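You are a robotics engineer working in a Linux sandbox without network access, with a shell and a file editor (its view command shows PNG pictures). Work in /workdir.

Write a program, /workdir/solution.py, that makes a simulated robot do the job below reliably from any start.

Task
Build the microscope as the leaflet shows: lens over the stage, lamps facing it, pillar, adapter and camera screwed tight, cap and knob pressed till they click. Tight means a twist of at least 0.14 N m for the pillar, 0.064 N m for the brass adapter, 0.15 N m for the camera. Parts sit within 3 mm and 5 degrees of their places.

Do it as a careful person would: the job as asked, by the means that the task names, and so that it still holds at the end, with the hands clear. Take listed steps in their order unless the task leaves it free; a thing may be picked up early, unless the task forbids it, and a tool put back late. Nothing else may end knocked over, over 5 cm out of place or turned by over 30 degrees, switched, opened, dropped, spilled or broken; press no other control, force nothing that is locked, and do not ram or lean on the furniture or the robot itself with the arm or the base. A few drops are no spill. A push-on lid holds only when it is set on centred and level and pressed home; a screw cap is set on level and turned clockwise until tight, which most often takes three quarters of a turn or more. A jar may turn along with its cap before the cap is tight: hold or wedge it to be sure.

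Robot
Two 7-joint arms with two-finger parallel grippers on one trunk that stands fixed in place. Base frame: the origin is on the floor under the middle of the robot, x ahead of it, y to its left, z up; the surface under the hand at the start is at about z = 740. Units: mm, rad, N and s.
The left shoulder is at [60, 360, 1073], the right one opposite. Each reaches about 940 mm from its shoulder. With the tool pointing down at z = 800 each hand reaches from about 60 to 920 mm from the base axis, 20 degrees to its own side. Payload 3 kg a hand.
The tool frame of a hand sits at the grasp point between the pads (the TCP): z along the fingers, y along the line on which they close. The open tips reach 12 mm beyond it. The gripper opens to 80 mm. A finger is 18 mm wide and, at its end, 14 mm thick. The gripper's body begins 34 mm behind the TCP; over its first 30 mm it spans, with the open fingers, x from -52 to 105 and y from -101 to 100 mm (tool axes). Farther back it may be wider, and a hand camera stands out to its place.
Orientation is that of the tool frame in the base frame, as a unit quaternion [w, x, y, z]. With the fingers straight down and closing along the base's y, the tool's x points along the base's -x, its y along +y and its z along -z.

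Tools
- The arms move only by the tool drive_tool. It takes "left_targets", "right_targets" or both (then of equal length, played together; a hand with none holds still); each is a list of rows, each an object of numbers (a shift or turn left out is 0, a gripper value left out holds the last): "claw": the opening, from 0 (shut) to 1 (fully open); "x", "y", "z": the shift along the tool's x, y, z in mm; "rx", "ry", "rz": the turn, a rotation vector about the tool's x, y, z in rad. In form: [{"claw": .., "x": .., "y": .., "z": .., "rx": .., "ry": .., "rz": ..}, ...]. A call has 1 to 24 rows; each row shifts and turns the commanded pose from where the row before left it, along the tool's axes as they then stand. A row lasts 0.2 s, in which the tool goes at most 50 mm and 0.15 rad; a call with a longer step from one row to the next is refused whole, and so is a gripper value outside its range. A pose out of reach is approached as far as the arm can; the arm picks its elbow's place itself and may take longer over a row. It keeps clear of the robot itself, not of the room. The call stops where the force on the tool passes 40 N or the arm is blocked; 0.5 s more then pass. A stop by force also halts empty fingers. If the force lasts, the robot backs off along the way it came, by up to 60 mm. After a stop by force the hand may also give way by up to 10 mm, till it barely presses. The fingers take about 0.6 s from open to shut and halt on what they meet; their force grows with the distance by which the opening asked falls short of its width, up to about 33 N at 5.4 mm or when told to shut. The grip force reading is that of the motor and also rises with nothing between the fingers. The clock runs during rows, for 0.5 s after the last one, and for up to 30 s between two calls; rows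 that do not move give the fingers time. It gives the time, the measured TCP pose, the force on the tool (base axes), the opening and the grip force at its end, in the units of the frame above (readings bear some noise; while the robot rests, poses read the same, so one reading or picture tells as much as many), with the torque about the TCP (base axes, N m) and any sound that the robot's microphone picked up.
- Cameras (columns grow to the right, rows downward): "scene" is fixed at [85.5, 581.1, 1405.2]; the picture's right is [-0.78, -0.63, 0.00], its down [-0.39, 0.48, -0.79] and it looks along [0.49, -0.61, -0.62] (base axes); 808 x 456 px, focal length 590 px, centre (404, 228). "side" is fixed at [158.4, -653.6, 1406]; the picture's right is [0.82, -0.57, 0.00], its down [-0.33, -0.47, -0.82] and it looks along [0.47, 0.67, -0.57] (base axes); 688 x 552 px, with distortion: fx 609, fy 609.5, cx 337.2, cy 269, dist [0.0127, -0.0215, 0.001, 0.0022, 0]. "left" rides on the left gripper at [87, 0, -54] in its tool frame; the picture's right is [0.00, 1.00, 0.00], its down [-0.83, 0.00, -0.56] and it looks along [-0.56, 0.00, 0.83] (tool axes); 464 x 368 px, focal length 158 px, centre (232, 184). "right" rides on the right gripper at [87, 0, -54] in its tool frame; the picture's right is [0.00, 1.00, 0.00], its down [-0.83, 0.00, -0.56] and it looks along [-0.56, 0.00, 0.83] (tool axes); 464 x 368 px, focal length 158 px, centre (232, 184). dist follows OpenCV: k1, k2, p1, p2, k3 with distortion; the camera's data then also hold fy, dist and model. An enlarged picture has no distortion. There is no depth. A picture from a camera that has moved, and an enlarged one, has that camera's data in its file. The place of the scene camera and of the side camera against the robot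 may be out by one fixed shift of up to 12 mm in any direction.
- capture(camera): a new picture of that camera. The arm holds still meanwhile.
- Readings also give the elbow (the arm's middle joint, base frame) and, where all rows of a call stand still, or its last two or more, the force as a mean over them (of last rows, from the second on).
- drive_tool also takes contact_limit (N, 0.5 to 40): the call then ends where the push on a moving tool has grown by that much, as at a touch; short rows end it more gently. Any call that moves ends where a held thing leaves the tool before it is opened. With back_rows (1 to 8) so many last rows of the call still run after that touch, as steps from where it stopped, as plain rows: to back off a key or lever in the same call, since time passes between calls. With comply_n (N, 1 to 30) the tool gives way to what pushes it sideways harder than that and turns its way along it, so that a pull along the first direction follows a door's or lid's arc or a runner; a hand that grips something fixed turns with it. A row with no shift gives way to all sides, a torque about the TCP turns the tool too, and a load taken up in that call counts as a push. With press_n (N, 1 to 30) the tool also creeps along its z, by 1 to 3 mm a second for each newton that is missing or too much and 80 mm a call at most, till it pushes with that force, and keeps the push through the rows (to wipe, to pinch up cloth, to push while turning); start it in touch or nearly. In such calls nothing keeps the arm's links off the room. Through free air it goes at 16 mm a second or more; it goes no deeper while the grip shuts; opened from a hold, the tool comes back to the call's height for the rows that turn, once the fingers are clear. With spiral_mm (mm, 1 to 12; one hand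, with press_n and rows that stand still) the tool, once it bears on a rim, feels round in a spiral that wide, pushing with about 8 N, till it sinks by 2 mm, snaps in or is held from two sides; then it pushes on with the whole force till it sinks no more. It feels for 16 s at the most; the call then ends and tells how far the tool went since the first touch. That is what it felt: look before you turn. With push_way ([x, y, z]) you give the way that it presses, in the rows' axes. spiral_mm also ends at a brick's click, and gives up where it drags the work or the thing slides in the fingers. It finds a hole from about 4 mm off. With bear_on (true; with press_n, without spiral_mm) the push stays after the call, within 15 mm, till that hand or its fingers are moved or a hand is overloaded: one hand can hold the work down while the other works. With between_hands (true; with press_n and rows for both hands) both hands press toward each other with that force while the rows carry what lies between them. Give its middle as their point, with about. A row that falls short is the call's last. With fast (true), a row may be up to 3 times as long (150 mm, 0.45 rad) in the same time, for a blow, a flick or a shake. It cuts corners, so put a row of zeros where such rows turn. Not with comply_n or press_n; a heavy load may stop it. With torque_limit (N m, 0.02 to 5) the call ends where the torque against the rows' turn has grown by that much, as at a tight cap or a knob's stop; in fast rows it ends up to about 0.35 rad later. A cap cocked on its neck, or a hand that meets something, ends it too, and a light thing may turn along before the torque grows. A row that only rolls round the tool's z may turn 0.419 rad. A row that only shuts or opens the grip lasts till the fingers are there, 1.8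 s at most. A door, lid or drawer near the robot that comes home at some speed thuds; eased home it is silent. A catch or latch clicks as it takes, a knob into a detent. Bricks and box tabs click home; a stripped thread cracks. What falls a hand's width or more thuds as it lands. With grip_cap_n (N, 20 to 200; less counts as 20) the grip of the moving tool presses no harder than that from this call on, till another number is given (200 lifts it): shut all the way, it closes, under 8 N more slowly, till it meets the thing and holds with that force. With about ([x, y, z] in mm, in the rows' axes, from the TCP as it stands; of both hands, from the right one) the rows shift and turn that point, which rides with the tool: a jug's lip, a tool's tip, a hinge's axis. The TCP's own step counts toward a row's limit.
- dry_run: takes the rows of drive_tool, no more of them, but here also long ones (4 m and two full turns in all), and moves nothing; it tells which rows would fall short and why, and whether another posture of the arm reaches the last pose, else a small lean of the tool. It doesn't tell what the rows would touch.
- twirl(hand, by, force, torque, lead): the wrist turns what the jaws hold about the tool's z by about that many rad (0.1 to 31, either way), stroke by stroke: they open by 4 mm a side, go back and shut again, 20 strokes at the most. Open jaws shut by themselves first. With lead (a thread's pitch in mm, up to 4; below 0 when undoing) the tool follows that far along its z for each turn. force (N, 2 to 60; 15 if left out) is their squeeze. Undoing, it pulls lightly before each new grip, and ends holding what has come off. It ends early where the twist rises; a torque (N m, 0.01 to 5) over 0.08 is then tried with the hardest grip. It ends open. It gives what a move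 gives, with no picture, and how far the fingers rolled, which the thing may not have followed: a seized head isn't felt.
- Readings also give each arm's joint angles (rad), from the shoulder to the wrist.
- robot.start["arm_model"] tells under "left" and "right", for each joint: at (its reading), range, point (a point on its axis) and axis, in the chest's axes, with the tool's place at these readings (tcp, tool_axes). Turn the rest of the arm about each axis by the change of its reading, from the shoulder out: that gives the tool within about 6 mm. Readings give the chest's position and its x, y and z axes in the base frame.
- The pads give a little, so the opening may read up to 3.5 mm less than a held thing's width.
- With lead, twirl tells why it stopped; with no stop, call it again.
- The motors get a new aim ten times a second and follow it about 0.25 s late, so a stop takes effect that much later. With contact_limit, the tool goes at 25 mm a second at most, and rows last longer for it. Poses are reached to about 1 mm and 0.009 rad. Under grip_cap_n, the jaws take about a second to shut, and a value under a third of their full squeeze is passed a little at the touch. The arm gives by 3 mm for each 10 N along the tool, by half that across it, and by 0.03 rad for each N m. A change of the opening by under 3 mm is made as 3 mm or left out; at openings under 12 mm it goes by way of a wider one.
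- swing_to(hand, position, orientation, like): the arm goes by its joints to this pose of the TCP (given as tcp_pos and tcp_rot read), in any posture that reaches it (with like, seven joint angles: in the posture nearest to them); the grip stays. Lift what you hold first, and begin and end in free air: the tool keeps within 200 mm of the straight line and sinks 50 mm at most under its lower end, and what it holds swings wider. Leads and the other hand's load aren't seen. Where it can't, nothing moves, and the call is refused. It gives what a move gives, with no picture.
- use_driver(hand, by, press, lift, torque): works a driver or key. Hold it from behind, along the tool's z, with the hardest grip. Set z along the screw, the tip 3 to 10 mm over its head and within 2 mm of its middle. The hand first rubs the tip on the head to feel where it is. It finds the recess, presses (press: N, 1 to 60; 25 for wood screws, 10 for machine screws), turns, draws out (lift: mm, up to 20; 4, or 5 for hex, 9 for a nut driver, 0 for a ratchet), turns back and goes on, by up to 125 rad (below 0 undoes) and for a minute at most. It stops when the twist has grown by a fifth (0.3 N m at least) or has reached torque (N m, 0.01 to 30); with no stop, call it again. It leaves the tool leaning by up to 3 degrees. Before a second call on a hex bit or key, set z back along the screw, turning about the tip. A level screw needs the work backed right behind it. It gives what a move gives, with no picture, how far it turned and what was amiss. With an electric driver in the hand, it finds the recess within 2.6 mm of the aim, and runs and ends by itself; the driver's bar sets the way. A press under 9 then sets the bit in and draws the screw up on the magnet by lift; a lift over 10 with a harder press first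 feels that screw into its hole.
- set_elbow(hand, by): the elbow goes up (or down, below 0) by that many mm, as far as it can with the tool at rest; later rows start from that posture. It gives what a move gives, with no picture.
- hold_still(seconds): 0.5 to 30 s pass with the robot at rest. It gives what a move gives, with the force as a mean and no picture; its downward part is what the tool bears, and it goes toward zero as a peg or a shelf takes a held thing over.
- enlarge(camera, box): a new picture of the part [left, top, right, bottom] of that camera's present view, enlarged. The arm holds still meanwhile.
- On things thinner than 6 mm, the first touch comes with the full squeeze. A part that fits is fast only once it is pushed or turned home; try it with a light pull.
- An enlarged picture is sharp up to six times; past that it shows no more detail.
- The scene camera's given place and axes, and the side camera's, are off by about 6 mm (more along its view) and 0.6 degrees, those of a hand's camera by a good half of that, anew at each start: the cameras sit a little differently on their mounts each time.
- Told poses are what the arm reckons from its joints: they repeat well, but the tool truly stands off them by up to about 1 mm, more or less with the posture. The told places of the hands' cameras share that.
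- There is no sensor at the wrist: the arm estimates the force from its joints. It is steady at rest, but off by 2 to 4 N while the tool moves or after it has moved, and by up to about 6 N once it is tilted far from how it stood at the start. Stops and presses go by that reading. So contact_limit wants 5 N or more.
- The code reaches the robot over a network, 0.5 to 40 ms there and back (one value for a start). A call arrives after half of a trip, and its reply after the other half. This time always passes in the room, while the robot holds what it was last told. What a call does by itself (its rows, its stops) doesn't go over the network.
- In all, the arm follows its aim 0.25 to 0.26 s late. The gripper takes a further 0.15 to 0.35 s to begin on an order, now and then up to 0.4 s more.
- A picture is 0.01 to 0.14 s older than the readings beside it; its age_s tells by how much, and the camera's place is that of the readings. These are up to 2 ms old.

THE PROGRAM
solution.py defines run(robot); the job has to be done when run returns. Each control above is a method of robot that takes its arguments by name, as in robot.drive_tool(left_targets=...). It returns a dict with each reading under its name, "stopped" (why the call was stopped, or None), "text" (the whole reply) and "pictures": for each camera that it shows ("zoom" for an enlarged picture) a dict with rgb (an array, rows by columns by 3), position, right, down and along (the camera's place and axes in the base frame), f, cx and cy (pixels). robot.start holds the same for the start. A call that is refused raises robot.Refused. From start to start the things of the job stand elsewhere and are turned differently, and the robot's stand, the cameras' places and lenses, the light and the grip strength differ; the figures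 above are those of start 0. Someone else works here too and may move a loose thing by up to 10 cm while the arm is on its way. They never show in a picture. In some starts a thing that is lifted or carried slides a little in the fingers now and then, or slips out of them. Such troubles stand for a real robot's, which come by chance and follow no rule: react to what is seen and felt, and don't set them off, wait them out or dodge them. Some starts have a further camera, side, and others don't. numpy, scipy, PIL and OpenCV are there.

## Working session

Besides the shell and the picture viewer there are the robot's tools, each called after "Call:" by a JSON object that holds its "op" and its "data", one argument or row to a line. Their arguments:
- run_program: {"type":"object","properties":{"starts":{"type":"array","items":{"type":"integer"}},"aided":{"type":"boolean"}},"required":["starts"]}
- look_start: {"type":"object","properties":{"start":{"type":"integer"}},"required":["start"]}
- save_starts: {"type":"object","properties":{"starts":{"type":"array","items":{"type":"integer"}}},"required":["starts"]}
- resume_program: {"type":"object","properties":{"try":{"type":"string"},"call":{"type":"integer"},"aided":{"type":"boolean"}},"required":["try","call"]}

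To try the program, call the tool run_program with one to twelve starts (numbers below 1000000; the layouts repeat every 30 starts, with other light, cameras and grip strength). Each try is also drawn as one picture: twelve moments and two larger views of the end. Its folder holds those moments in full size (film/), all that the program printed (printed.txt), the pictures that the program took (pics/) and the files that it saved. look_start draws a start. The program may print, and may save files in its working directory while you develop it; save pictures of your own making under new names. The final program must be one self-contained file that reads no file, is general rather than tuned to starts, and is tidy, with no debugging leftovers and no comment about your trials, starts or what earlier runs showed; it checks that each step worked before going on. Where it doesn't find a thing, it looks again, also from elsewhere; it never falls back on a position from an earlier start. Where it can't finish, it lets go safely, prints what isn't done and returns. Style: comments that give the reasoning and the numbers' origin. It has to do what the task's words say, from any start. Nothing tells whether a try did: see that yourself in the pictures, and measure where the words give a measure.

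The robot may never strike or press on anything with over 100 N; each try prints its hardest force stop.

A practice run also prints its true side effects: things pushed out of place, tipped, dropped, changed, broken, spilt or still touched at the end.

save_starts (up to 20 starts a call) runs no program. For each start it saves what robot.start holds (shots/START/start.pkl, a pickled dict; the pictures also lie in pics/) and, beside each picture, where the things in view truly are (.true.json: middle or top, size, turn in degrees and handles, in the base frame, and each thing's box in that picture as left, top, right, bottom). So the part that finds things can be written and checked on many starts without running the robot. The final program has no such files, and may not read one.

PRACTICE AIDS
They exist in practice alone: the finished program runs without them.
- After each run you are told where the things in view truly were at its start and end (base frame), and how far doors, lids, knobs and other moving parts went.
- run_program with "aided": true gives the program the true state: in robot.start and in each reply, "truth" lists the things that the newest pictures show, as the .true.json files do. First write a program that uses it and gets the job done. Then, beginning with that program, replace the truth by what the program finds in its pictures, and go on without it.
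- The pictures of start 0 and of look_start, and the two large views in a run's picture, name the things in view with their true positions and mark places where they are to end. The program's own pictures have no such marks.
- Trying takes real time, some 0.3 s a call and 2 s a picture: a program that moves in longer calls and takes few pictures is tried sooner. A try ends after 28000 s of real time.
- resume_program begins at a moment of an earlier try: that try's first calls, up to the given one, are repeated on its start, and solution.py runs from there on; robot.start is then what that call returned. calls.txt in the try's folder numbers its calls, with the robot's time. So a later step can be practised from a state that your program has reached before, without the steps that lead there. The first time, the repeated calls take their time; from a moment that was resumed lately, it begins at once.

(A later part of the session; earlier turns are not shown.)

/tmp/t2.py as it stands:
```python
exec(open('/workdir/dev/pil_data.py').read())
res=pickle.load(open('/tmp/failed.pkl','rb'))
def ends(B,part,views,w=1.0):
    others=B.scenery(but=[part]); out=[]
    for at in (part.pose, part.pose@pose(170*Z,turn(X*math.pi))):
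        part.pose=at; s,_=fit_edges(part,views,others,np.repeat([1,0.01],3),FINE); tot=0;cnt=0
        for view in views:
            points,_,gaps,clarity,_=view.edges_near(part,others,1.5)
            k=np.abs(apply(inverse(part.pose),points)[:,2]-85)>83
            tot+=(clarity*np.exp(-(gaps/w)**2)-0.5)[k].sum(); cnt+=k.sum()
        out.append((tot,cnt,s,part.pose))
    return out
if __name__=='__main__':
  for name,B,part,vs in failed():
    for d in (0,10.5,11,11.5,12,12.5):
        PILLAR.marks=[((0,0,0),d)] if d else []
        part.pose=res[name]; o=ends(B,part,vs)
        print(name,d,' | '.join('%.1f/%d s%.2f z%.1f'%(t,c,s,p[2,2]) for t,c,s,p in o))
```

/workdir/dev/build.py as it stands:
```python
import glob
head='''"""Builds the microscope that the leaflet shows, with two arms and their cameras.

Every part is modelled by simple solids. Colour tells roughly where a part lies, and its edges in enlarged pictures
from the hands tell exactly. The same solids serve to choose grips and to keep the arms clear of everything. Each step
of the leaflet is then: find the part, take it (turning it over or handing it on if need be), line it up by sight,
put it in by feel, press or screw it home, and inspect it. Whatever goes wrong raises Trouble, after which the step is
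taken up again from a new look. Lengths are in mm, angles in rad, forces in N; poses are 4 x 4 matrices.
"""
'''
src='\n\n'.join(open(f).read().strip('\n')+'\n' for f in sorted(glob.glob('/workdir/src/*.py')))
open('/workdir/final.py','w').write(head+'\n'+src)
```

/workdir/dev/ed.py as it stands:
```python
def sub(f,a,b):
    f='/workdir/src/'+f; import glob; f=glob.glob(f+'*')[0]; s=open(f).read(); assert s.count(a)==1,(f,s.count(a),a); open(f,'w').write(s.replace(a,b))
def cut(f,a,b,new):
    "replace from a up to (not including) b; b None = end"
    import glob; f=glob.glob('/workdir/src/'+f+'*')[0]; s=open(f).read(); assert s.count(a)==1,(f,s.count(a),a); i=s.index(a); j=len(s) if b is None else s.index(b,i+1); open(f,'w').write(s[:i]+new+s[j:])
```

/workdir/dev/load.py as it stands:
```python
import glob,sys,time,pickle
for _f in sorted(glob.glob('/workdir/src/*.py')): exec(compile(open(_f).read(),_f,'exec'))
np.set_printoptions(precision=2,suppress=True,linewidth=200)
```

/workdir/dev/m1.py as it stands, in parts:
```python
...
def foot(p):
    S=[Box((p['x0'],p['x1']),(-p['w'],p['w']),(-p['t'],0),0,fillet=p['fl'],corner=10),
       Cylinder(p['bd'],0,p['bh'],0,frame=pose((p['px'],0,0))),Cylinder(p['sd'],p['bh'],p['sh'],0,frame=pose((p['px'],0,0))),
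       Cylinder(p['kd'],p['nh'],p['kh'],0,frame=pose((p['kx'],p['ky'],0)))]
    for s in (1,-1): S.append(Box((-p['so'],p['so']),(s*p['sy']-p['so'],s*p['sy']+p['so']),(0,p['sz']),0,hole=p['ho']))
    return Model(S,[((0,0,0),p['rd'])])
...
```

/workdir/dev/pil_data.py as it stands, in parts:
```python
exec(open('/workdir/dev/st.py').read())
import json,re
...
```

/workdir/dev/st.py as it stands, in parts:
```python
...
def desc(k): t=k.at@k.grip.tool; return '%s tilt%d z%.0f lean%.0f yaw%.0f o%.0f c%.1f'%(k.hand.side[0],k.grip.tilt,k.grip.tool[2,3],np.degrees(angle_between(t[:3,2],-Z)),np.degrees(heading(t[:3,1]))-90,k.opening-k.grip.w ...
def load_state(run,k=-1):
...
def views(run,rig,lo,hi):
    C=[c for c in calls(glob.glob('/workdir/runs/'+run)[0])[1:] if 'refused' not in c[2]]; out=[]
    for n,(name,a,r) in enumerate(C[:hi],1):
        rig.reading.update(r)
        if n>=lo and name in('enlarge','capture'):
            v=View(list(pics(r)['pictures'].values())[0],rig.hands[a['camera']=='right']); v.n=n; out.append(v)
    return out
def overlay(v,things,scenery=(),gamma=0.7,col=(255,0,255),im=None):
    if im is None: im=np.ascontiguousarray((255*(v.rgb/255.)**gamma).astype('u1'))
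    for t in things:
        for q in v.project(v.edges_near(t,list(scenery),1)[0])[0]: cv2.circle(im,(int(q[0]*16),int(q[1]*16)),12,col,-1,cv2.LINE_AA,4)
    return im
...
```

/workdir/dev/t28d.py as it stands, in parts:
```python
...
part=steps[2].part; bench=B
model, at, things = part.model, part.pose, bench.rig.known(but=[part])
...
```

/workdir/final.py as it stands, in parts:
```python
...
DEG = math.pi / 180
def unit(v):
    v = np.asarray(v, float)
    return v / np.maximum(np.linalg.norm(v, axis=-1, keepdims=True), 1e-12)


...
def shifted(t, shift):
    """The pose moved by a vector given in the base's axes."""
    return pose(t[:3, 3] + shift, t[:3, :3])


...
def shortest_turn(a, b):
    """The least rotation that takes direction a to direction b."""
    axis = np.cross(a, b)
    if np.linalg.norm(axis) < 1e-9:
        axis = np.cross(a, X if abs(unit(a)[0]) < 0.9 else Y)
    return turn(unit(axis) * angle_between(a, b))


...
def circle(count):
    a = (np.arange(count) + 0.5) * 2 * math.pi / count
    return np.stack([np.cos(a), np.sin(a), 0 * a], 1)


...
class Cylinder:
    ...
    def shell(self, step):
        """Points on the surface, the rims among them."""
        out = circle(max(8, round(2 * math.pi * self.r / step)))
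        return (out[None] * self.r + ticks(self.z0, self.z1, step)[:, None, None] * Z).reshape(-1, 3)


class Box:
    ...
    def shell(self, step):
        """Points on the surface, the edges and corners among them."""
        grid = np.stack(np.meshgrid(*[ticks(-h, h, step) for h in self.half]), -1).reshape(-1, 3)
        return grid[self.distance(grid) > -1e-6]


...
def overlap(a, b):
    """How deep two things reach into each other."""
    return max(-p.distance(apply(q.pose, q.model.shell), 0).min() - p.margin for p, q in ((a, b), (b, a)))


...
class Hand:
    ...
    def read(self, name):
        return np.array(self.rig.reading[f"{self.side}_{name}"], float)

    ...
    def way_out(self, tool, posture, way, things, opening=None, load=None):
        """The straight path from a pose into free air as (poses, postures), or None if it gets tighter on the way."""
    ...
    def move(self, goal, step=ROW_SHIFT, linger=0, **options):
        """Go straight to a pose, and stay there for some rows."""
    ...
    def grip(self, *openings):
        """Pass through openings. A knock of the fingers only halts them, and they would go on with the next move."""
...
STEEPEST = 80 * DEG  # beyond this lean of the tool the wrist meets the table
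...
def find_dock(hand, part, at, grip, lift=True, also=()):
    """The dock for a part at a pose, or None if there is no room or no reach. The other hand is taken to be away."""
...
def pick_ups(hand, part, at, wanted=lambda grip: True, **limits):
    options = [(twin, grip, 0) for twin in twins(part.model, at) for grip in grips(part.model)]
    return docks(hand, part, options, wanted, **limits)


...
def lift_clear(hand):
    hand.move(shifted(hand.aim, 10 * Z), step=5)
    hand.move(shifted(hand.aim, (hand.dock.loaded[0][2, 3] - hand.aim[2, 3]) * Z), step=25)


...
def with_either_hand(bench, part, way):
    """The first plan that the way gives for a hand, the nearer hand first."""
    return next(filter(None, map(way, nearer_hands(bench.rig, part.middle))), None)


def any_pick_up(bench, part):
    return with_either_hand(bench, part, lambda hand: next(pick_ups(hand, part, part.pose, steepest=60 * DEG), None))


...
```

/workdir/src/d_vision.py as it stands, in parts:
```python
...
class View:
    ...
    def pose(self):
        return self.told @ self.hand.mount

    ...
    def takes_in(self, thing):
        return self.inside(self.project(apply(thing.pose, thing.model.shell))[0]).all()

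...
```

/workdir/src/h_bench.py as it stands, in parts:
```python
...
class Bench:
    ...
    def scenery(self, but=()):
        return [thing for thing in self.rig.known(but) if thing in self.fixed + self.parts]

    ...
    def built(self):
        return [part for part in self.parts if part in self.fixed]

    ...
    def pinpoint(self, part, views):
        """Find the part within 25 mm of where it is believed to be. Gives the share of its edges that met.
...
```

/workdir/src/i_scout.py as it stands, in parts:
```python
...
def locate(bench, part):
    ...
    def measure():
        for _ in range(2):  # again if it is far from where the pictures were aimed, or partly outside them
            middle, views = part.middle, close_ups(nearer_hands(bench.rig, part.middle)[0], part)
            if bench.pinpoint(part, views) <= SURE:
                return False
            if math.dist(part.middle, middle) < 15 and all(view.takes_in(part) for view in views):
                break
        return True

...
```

View /tmp/m.png

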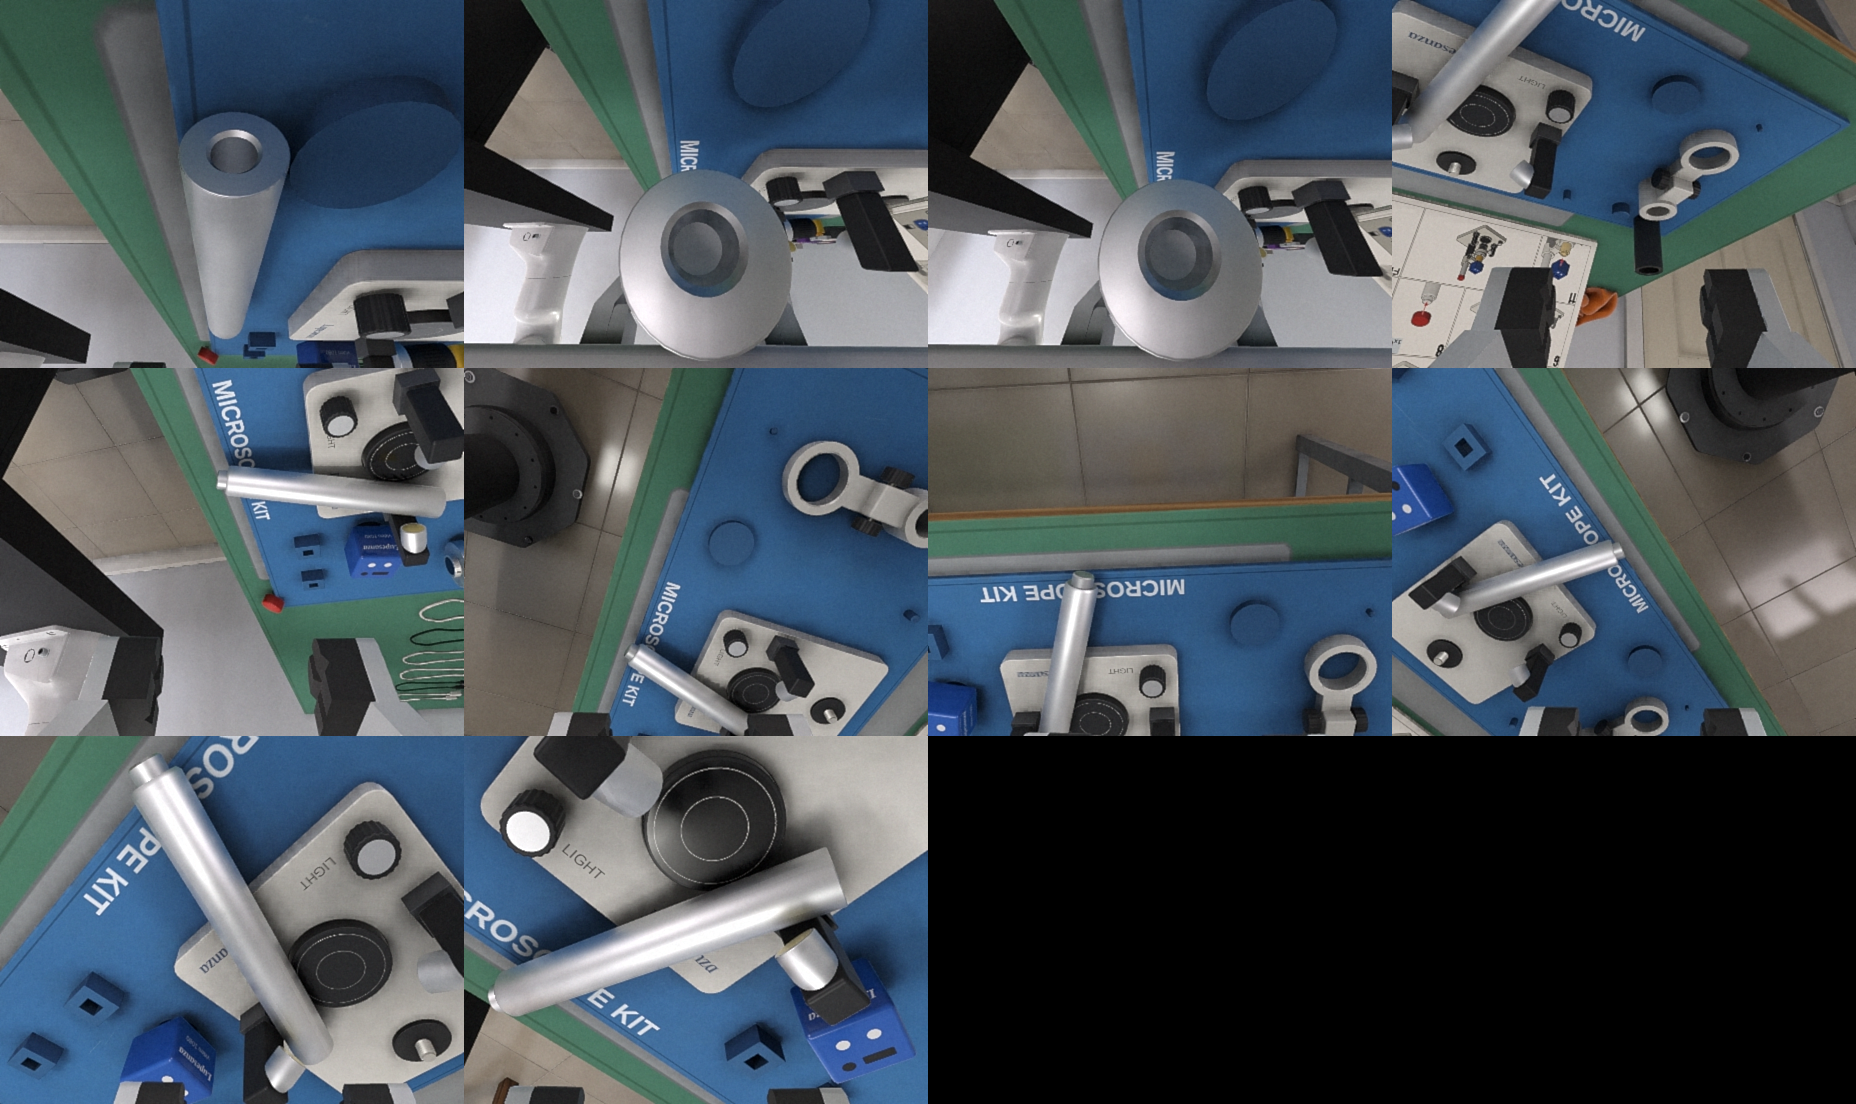

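```bash
cd /workdir; cat > /tmp/t6.py <<'E'
__name__='x'
exec(open('/tmp/t2.py').read())
rig,B,steps=load_state('061_start329',292); part=steps[4].part
vs=views('061_start329',rig,130,174); print([v.n for v in vs]); ims=[]
for pair,mid in (([v for v in vs if v.n<=138][-2:],(460.3,48.4,761.2)),(vs[-2:],(458.5,104.8,761.3))):
    part.pose=pose(np.array(mid)-89*Z); part.likely=[]
    s=B.pinpoint(part,pair); print('%.2f'%s,part.middle,part.pose[:3,2],[bool(v.takes_in(part)) for v in pair]); at=part.pose
    ims+=[overlay(v,[part],B.scenery(but=[part])) for v in pair]
    o=ends(B,part,pair); print(' | '.join('%.1f/%d s%.2f %s'%(t,c,s,p[:3,2]) for t,c,s,p in o))
ims+=[v.rgb for v in vs if 138<v.n][:8]
W=Image.new('RGB',(464*4,368*3))
for k,im in enumerate(ims[:12]): W.paste(Image.fromarray(im),((k%4)*464,(k//4)*368))
W.save('/tmp/m.png')
E
OMP_NUM_THREADS=1 python3 /tmp/t6.py
```

```text
[135, 138, 142, 149, 150, 164, 167, 170, 173]
0.91 [460.28  48.39 761.2 ] [-0.02  1.   -0.  ] [True, True]
22.0/62 s0.91 [-0.02  1.   -0.  ] | 5.9/68 s0.84 [ 0.02 -1.    0.  ]
0.91 [458.37 104.86 761.01] [-0.  1.  0.] [False, False]
14.4/40 s0.90 [-0.  1.  0.] | 12.9/40 s0.89 [ 0. -1. -0.]
```

View /tmp/m.png

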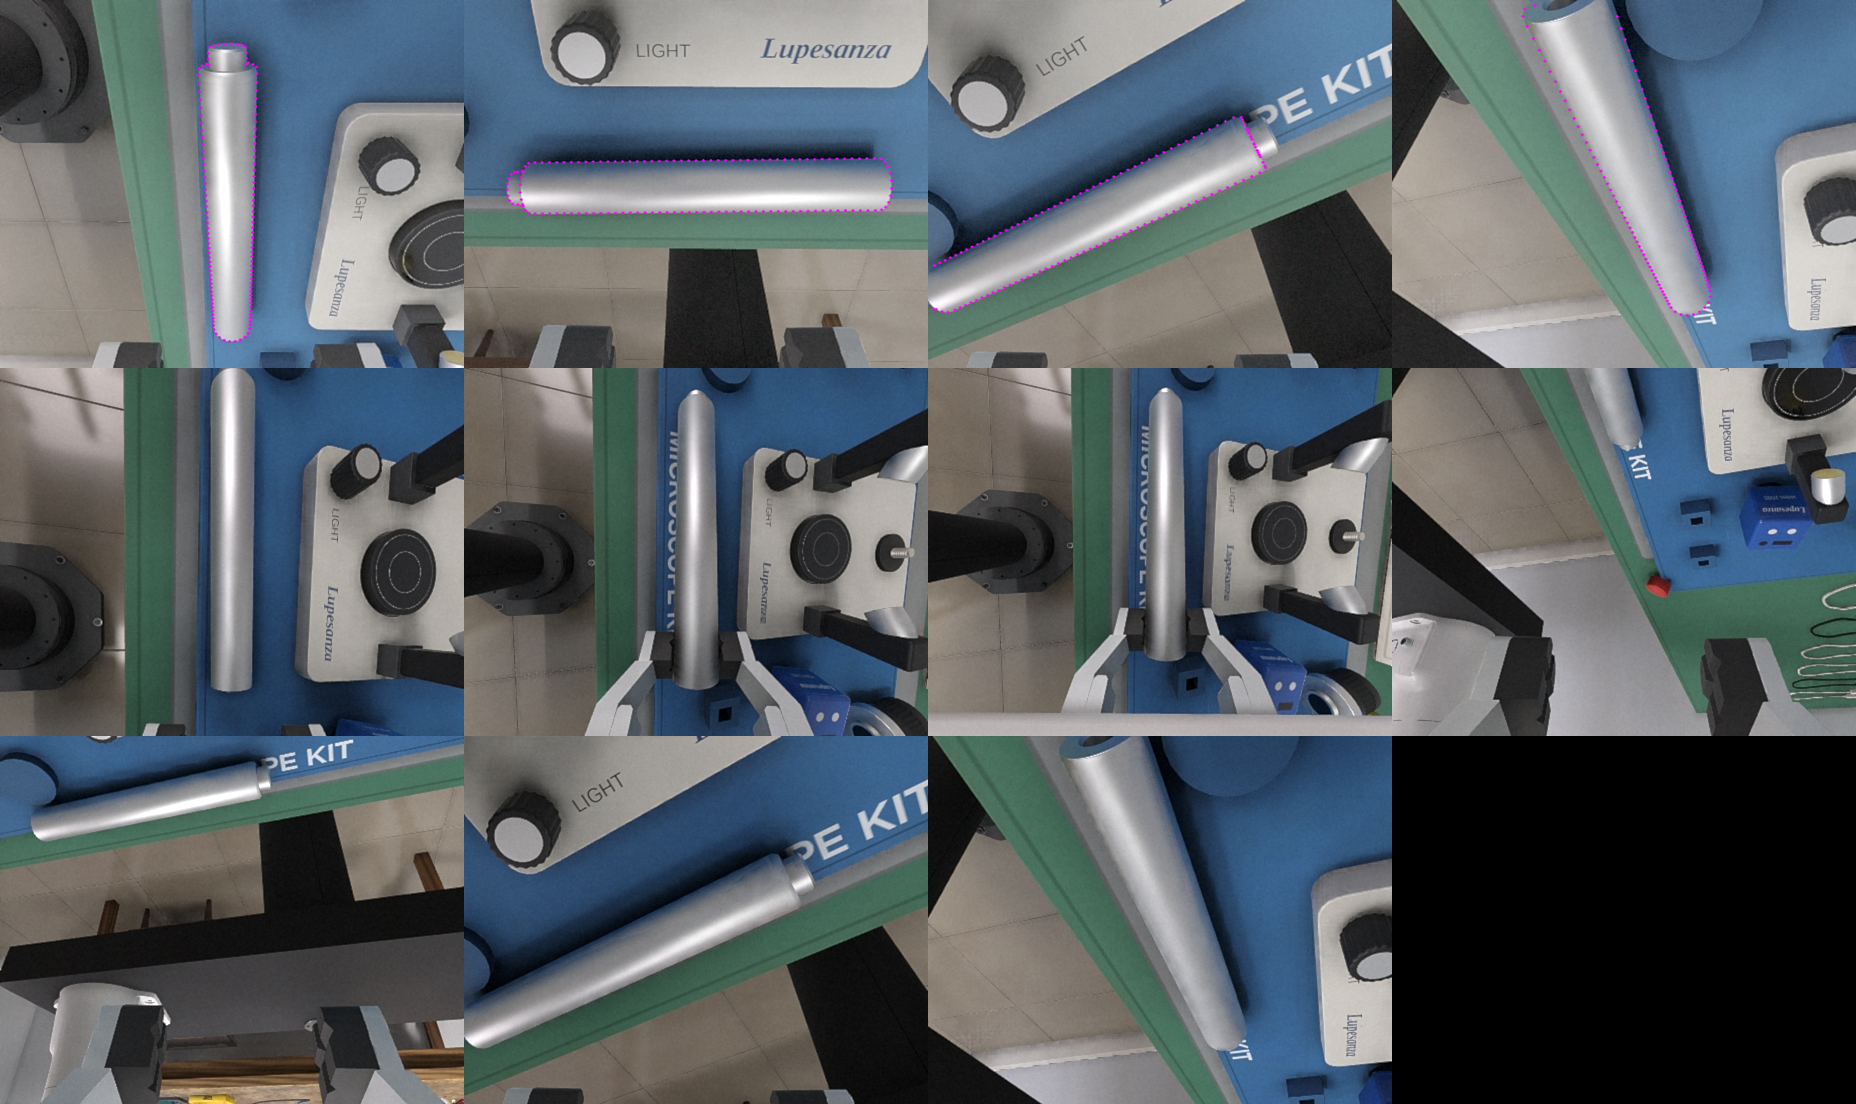

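```bash
cd /workdir; grep -n "lift\b\|lift=\|False,\|loaded" src/*.py | cut -c1-190; grep -n "def unit" -A4 src/a_geom.py
```

```text
src/b_solids.py:176:    def __init__(self, solids, marks=(), round_=False, alike=()):
src/d_vision.py:269:    cells = [np.round((points @ a.T + lift) / step).astype(int) for a, lift in zip(attitudes, lifts)]
src/j_grips.py:67:    """A hand at a part. Its straight ways out, empty and loaded, end at a (pose, posture) in free air."""
src/j_grips.py:69:    def __init__(self, hand, at, grip, opening, posture, empty, loaded, cost):
src/j_grips.py:71:        self.empty, self.loaded = [way and (way[0][-1], way[1][-1]) for way in (empty, loaded)]
src/j_grips.py:74:def find_dock(hand, part, at, grip, lift=True, also=()):
src/j_grips.py:93:        loaded = empty and lift and hand.way_out(tool, posture, up, things, grip.width, load)
src/j_grips.py:94:        if empty and (loaded or not lift):
src/j_grips.py:97:            return Dock(hand, at, grip, opening, posture, empty, loaded, cost)
src/j_grips.py:101:def docks(hand, part, options, wanted=lambda grip: True, lift=True, steepest=STEEPEST):
src/j_grips.py:117:            dock = find_dock(hand, part, *options[i][:2], lift)
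src/k_handle.py:59:    hand.move(shifted(hand.aim, (hand.dock.loaded[0][2, 3] - hand.aim[2, 3]) * Z), step=25)
src/k_handle.py:100:    hand.travel(*dock.loaded)
src/k_handle.py:109:    unloaded, start, across = hand.read("mean force"), hand.pose, np.eye(3) - np.outer(axis, axis)
src/k_handle.py:111:        felt = hand.read("mean force") - unloaded
src/k_handle.py:217:    presses = [dock for hand in nearer_hands(bench.rig, top) for dock in docks(hand, part, presses, lift=False)]
src/k_handle.py:282:            taking = find_dock(taker, part, at, other, False, giver.body(at @ grip.tool, postures[i][0], grip.width))
src/k_handle.py:283:            giving = taking and find_dock(giver, part, at, grip, False,
src/m_fetch.py:149:    for anyhow, hand in itertools.product((False, True), nearer_hands(bench.rig, part.middle)):
src/m_fetch.py:150:        for dock in pick_ups(hand, part, part.pose, lambda grip: grip.builds, lift=False):
src/m_fetch.py:151:            if anyhow or find_dock(hand, part, step.seat_near(dock.at), dock.grip, lift=False):
src/n_insert.py:145:        with contextlib.suppress(Bump):  # unloaded and back on the axis, but no higher than the pads have slid down
src/o_run.py:105:        step.fast, step.turned, hand = False, 0.0, fetch(bench, step)
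src/o_run.py:147:    found = [dock for hand in nearer_hands(bench.rig, part.middle) for dock in docks(hand, part, options, lift=False)
src/o_run.py:148:             if find_dock(hand, part, dock.at @ pose(rotation=turn(-Z * stroke)), dock.grip, lift=False)]
21:def unit(v):
22-    v = np.asarray(v, float)
23-    return v / np.maximum(np.linalg.norm(v, axis=-1, keepdims=True), 1e-12)
24-
25-
```

```bash
cd /workdir; cat > /tmp/e.py <<'E'
exec(open('/workdir/dev/ed.py').read())
sub('j_','''def find_dock(hand, part, at, grip, lift=True, also=()):
    """The dock for a part at a pose, or None if there is no room or no reach. The other hand is taken to be away."""
''','''def find_dock(hand, part, at, grip, lift=True, also=(), slants=(0,)):
    """The dock for a part at a pose, or None if there is no room or no reach. The other hand is taken to be away.
    The part is lifted with the first of the slants (added to the way up) that is clear."""
''')
sub('j_','''        loaded = empty and lift and hand.way_out(tool, posture, up, things, grip.width, load)
''','''        lifts = (hand.way_out(tool, posture, up + slant, things, grip.width, load) for slant in slants)
        loaded = empty and lift and next(filter(None, lifts), None)
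''')
sub('j_','lift=True, steepest=STEEPEST):','steepest=STEEPEST, **ways):')
sub('j_','*options[i][:2], lift)','*options[i][:2], **ways)')
sub('k_','''    hand.move(shifted(hand.aim, 10 * Z), step=5)
    hand.move(shifted(hand.aim, (hand.dock.loaded[0][2, 3] - hand.aim[2, 3]) * Z), step=25)
''','''    dock, start = hand.dock, hand.aim
    way = (dock.loaded[0] - dock.at @ dock.grip.tool)[:3, 3]
    hand.move(shifted(start, 10 * unit(way)), step=5)
    hand.move(shifted(start, way), step=25)
''')
sub('m_','''    return with_either_hand(bench, part, lambda hand: next(pick_ups(hand, part, part.pose, steepest=60 * DEG), None))
''','''    """From under a lamp's head or the focus arm, a part has to be drawn out at a slant."""
    limits = {"steepest": 60 * DEG, "slants": [0, *2 * circle(8)]}
    return with_either_hand(bench, part, lambda hand: next(pick_ups(hand, part, part.pose, **limits), None))
''')
sub('i_','for _ in range(2):  # again if','for _ in range(3):  # again if')
E
python3 /tmp/e.py; awk 'length>120' src/*.py; grep -n "docks(" src/*.py | cut -c1-170; cat > /tmp/t7.py <<'E'
exec(open('/workdir/dev/st.py').read())
def report(B,part,tag):
    t=time.time(); d0=with_either_hand(B,part,lambda h:next(pick_ups(h,part,part.pose,steepest=60*DEG),None)); t0=time.time()-t
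    t=time.time(); d=any_pick_up(B,part)
    print(tag,'old',bool(d0),'%.0fs'%t0,'| new',d and desc(d),d and (d.loaded[0]-d.at@d.grip.tool)[:3,3].round(),'%.0fs'%(time.time()-t),flush=True)
if sys.argv[1]=='a':
    rig,B,steps=load_state('061_start329',310); report(B,steps[4].part,'pillar')
rig,B,steps=load_state('056_start605',837 if sys.argv[1]=='a' else 783)
print([p.name for p in B.built()])
for k in ((9,10) if sys.argv[1]=='a' else (8,7)):
    part=steps[k].part
    if part in B.fixed: B.fixed.remove(part)
    for x,y,down in ((0,0,-Z),(0,0,X),(45,0,-Z),(45,30,X),(-35,-20,X),(45,-45,-Z)):
        a=shortest_turn(down,-Z); low=(part.model.shell@a.T)[:,2].min()
        part.pose=B.foot.pose@pose(np.r_[np.array([x,y])-(a@part.model.middle)[:2],-low+(6.5 if abs(x)<40 else 0)],a); part.astray=False; part.margin=1
        if max(overlap(part,o) for o in B.scenery(but=[part]))>1: print(part.name,x,y,'clash'); continue
        report(B,part,'%s %d %d %s'%(part.name,x,y,down))
    part.pose=None
E
(OMP_NUM_THREADS=1 timeout 400 python3 /tmp/t7.py a > /tmp/a.txt 2>&1 &
OMP_NUM_THREADS=1 timeout 400 python3 /tmp/t7.py b > /tmp/b.txt 2>&1; wait); cat /tmp/a.txt /tmp/b.txt
```

```text
src/j_grips.py:103:def docks(hand, part, options, wanted=lambda grip: True, steepest=STEEPEST, **ways):
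src/j_grips.py:126:    return docks(hand, part, options, wanted, **limits)
src/k_handle.py:96:    found, again = itertools.tee(docks(hand, hand.held, options))
src/k_handle.py:219:    presses = [dock for hand in nearer_hands(bench.rig, top) for dock in docks(hand, part, presses, lift=False)]
src/m_fetch.py:97:                if next(docks(hand, part, [(at, dock.grip, 0) for at in spot]), None):
src/o_run.py:147:    found = [dock for hand in nearer_hands(bench.rig, part.middle) for dock in docks(hand, part, options, lift=False)
pillar old False 25s | new l tilt-90 z151 lean6 yaw-17 o14 c0.0 [-56. 136.  73.] 0s
['cap', 'focus arm', 'pillar', 'disc', 'lens', 'sleeve', 'lamp', 'lamp', 'knob']
adapter 0 0 clash
adapter 0 0 clash
adapter 45 0 [-0. -0. -1.] old False 0s | new None None 0s
adapter 45 30 [1. 0. 0.] old False 0s | new None None 0s
adapter -35 -20 [1. 0. 0.] old False 12s | new l tilt-120 z4 lean33 yaw-180 o14 c0.1 [-36.  86.  47.] 3s
adapter 45 -45 [-0. -0. -1.] old True 1s | new l tilt-45 z26 lean45 yaw-60 o8 c2.6 [  0.   0. 200.] 1s
camera 0 0 clash
camera 0 0 clash
camera 45 0 [-0. -0. -1.] old False 0s | new None None 0s
camera 45 30 [1. 0. 0.] old False 0s | new None None 0s
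camera -35 -20 clash
camera 45 -45 [-0. -0. -1.] old False 0s | new None None 0s
['cap', 'focus arm', 'pillar', 'disc', 'sleeve', 'lamp', 'lamp', 'knob']
lens 0 0 clash
lens 0 0 [1. 0. 0.] old False 3s | new None None 9s
lens 45 0 clash
lens 45 30 clash
lens -35 -20 [1. 0. 0.] old False 23s | new l tilt105 z21 lean21 yaw-0 o14 c0.0 [-66.  27.  36.] 0s
lens 45 -45 [-0. -0. -1.] old False 2s | new None None 2s
cap 0 0 [-0. -0. -1.] old False 1s | new None None 1s
cap 0 0 [1. 0. 0.] old False 1s | new None None 1s
cap 45 0 [-0. -0. -1.] old False 0s | new None None 0s
cap 45 30 [1. 0. 0.] old False 0s | new None None 0s
cap -35 -20 [1. 0. 0.] old False 4s | new l tilt-135 z6 lean45 yaw-180 o14 c0.1 [-36.  86.  47.] 2s
cap 45 -45 [-0. -0. -1.] old False 1s | new l tilt-45 z17 lean45 yaw-60 o8 c2.2 [ -48. -116.   63.] 1s
```

```bash
cd /workdir; cat > /tmp/e.py <<'E'
exec(open('/workdir/dev/ed.py').read())
sub('j_','''def find_dock(hand, part, at, grip, lift=True, also=(), slants=(0,)):
    """The dock for a part at a pose, or None if there is no room or no reach. The other hand is taken to be away.
    The part is lifted with the first of the slants (added to the way up) that is clear."""
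''','''def find_dock(hand, part, at, grip, lift=True, also=(), slants=()):
    """The dock for a part at a pose, or None if there is no room or no reach. The other hand is taken to be away.
    If the part can't go straight up, it takes whichever of the slanting ways gets it free soonest."""
''')
sub('j_','''        lifts = (hand.way_out(tool, posture, up + slant, things, grip.width, load) for slant in slants)
        loaded = empty and lift and next(filter(None, lifts), None)
''','''        lifted = functools.partial(hand.way_out, tool, posture, things=things, opening=grip.width, load=load)
        loaded = empty and lift and (
            lifted(up) or min(filter(None, map(lifted, slants)), key=lambda way: len(way[0]), default=None))
''')
sub('m_','"slants": [0, *2 * circle(8)]','"slants": Z + 2 * circle(8)')
E
python3 /tmp/e.py; awk 'length>120' src/*.py; (OMP_NUM_THREADS=1 timeout 400 python3 /tmp/t7.py a > /tmp/a.txt 2>&1 &
OMP_NUM_THREADS=1 timeout 400 python3 /tmp/t7.py b > /tmp/b.txt 2>&1; wait); grep -hv "None None\|clash" /tmp/a.txt /tmp/b.txt; python3 dev/unused.py; python3 dev/build.py; cp final.py solution.py; rm -rf src_062; cp -r src src_062; diff -r src_057 src | grep -c '^[<>]'; python3 -c "import solution; print('ok')"
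```

```text
pillar old False 30s | new l tilt-90 z151 lean6 yaw-17 o14 c0.0 [-56. 136.  73.] 0s
['cap', 'focus arm', 'pillar', 'disc', 'lens', 'sleeve', 'lamp', 'lamp', 'knob']
adapter -35 -20 [1. 0. 0.] old False 14s | new l tilt-120 z4 lean33 yaw-180 o14 c0.1 [-46.  19.  25.] 5s
adapter 45 -45 [-0. -0. -1.] old True 1s | new l tilt-45 z26 lean45 yaw-60 o8 c2.6 [  0.   0. 200.] 1s
['cap', 'focus arm', 'pillar', 'disc', 'sleeve', 'lamp', 'lamp', 'knob']
lens -35 -20 [1. 0. 0.] old False 27s | new l tilt105 z21 lean21 yaw-0 o14 c0.0 [-56. -23.  30.] 1s
cap -35 -20 [1. 0. 0.] old False 6s | new l tilt-135 z6 lean45 yaw-180 o14 c0.1 [-46.  19.  25.] 4s
cap 45 -45 [-0. -0. -1.] old False 1s | new l tilt-45 z17 lean45 yaw-60 o8 c2.2 [ -48. -116.   63.] 1s
unused run
unused local sweep layer
unused local edges eye
78
ok
```

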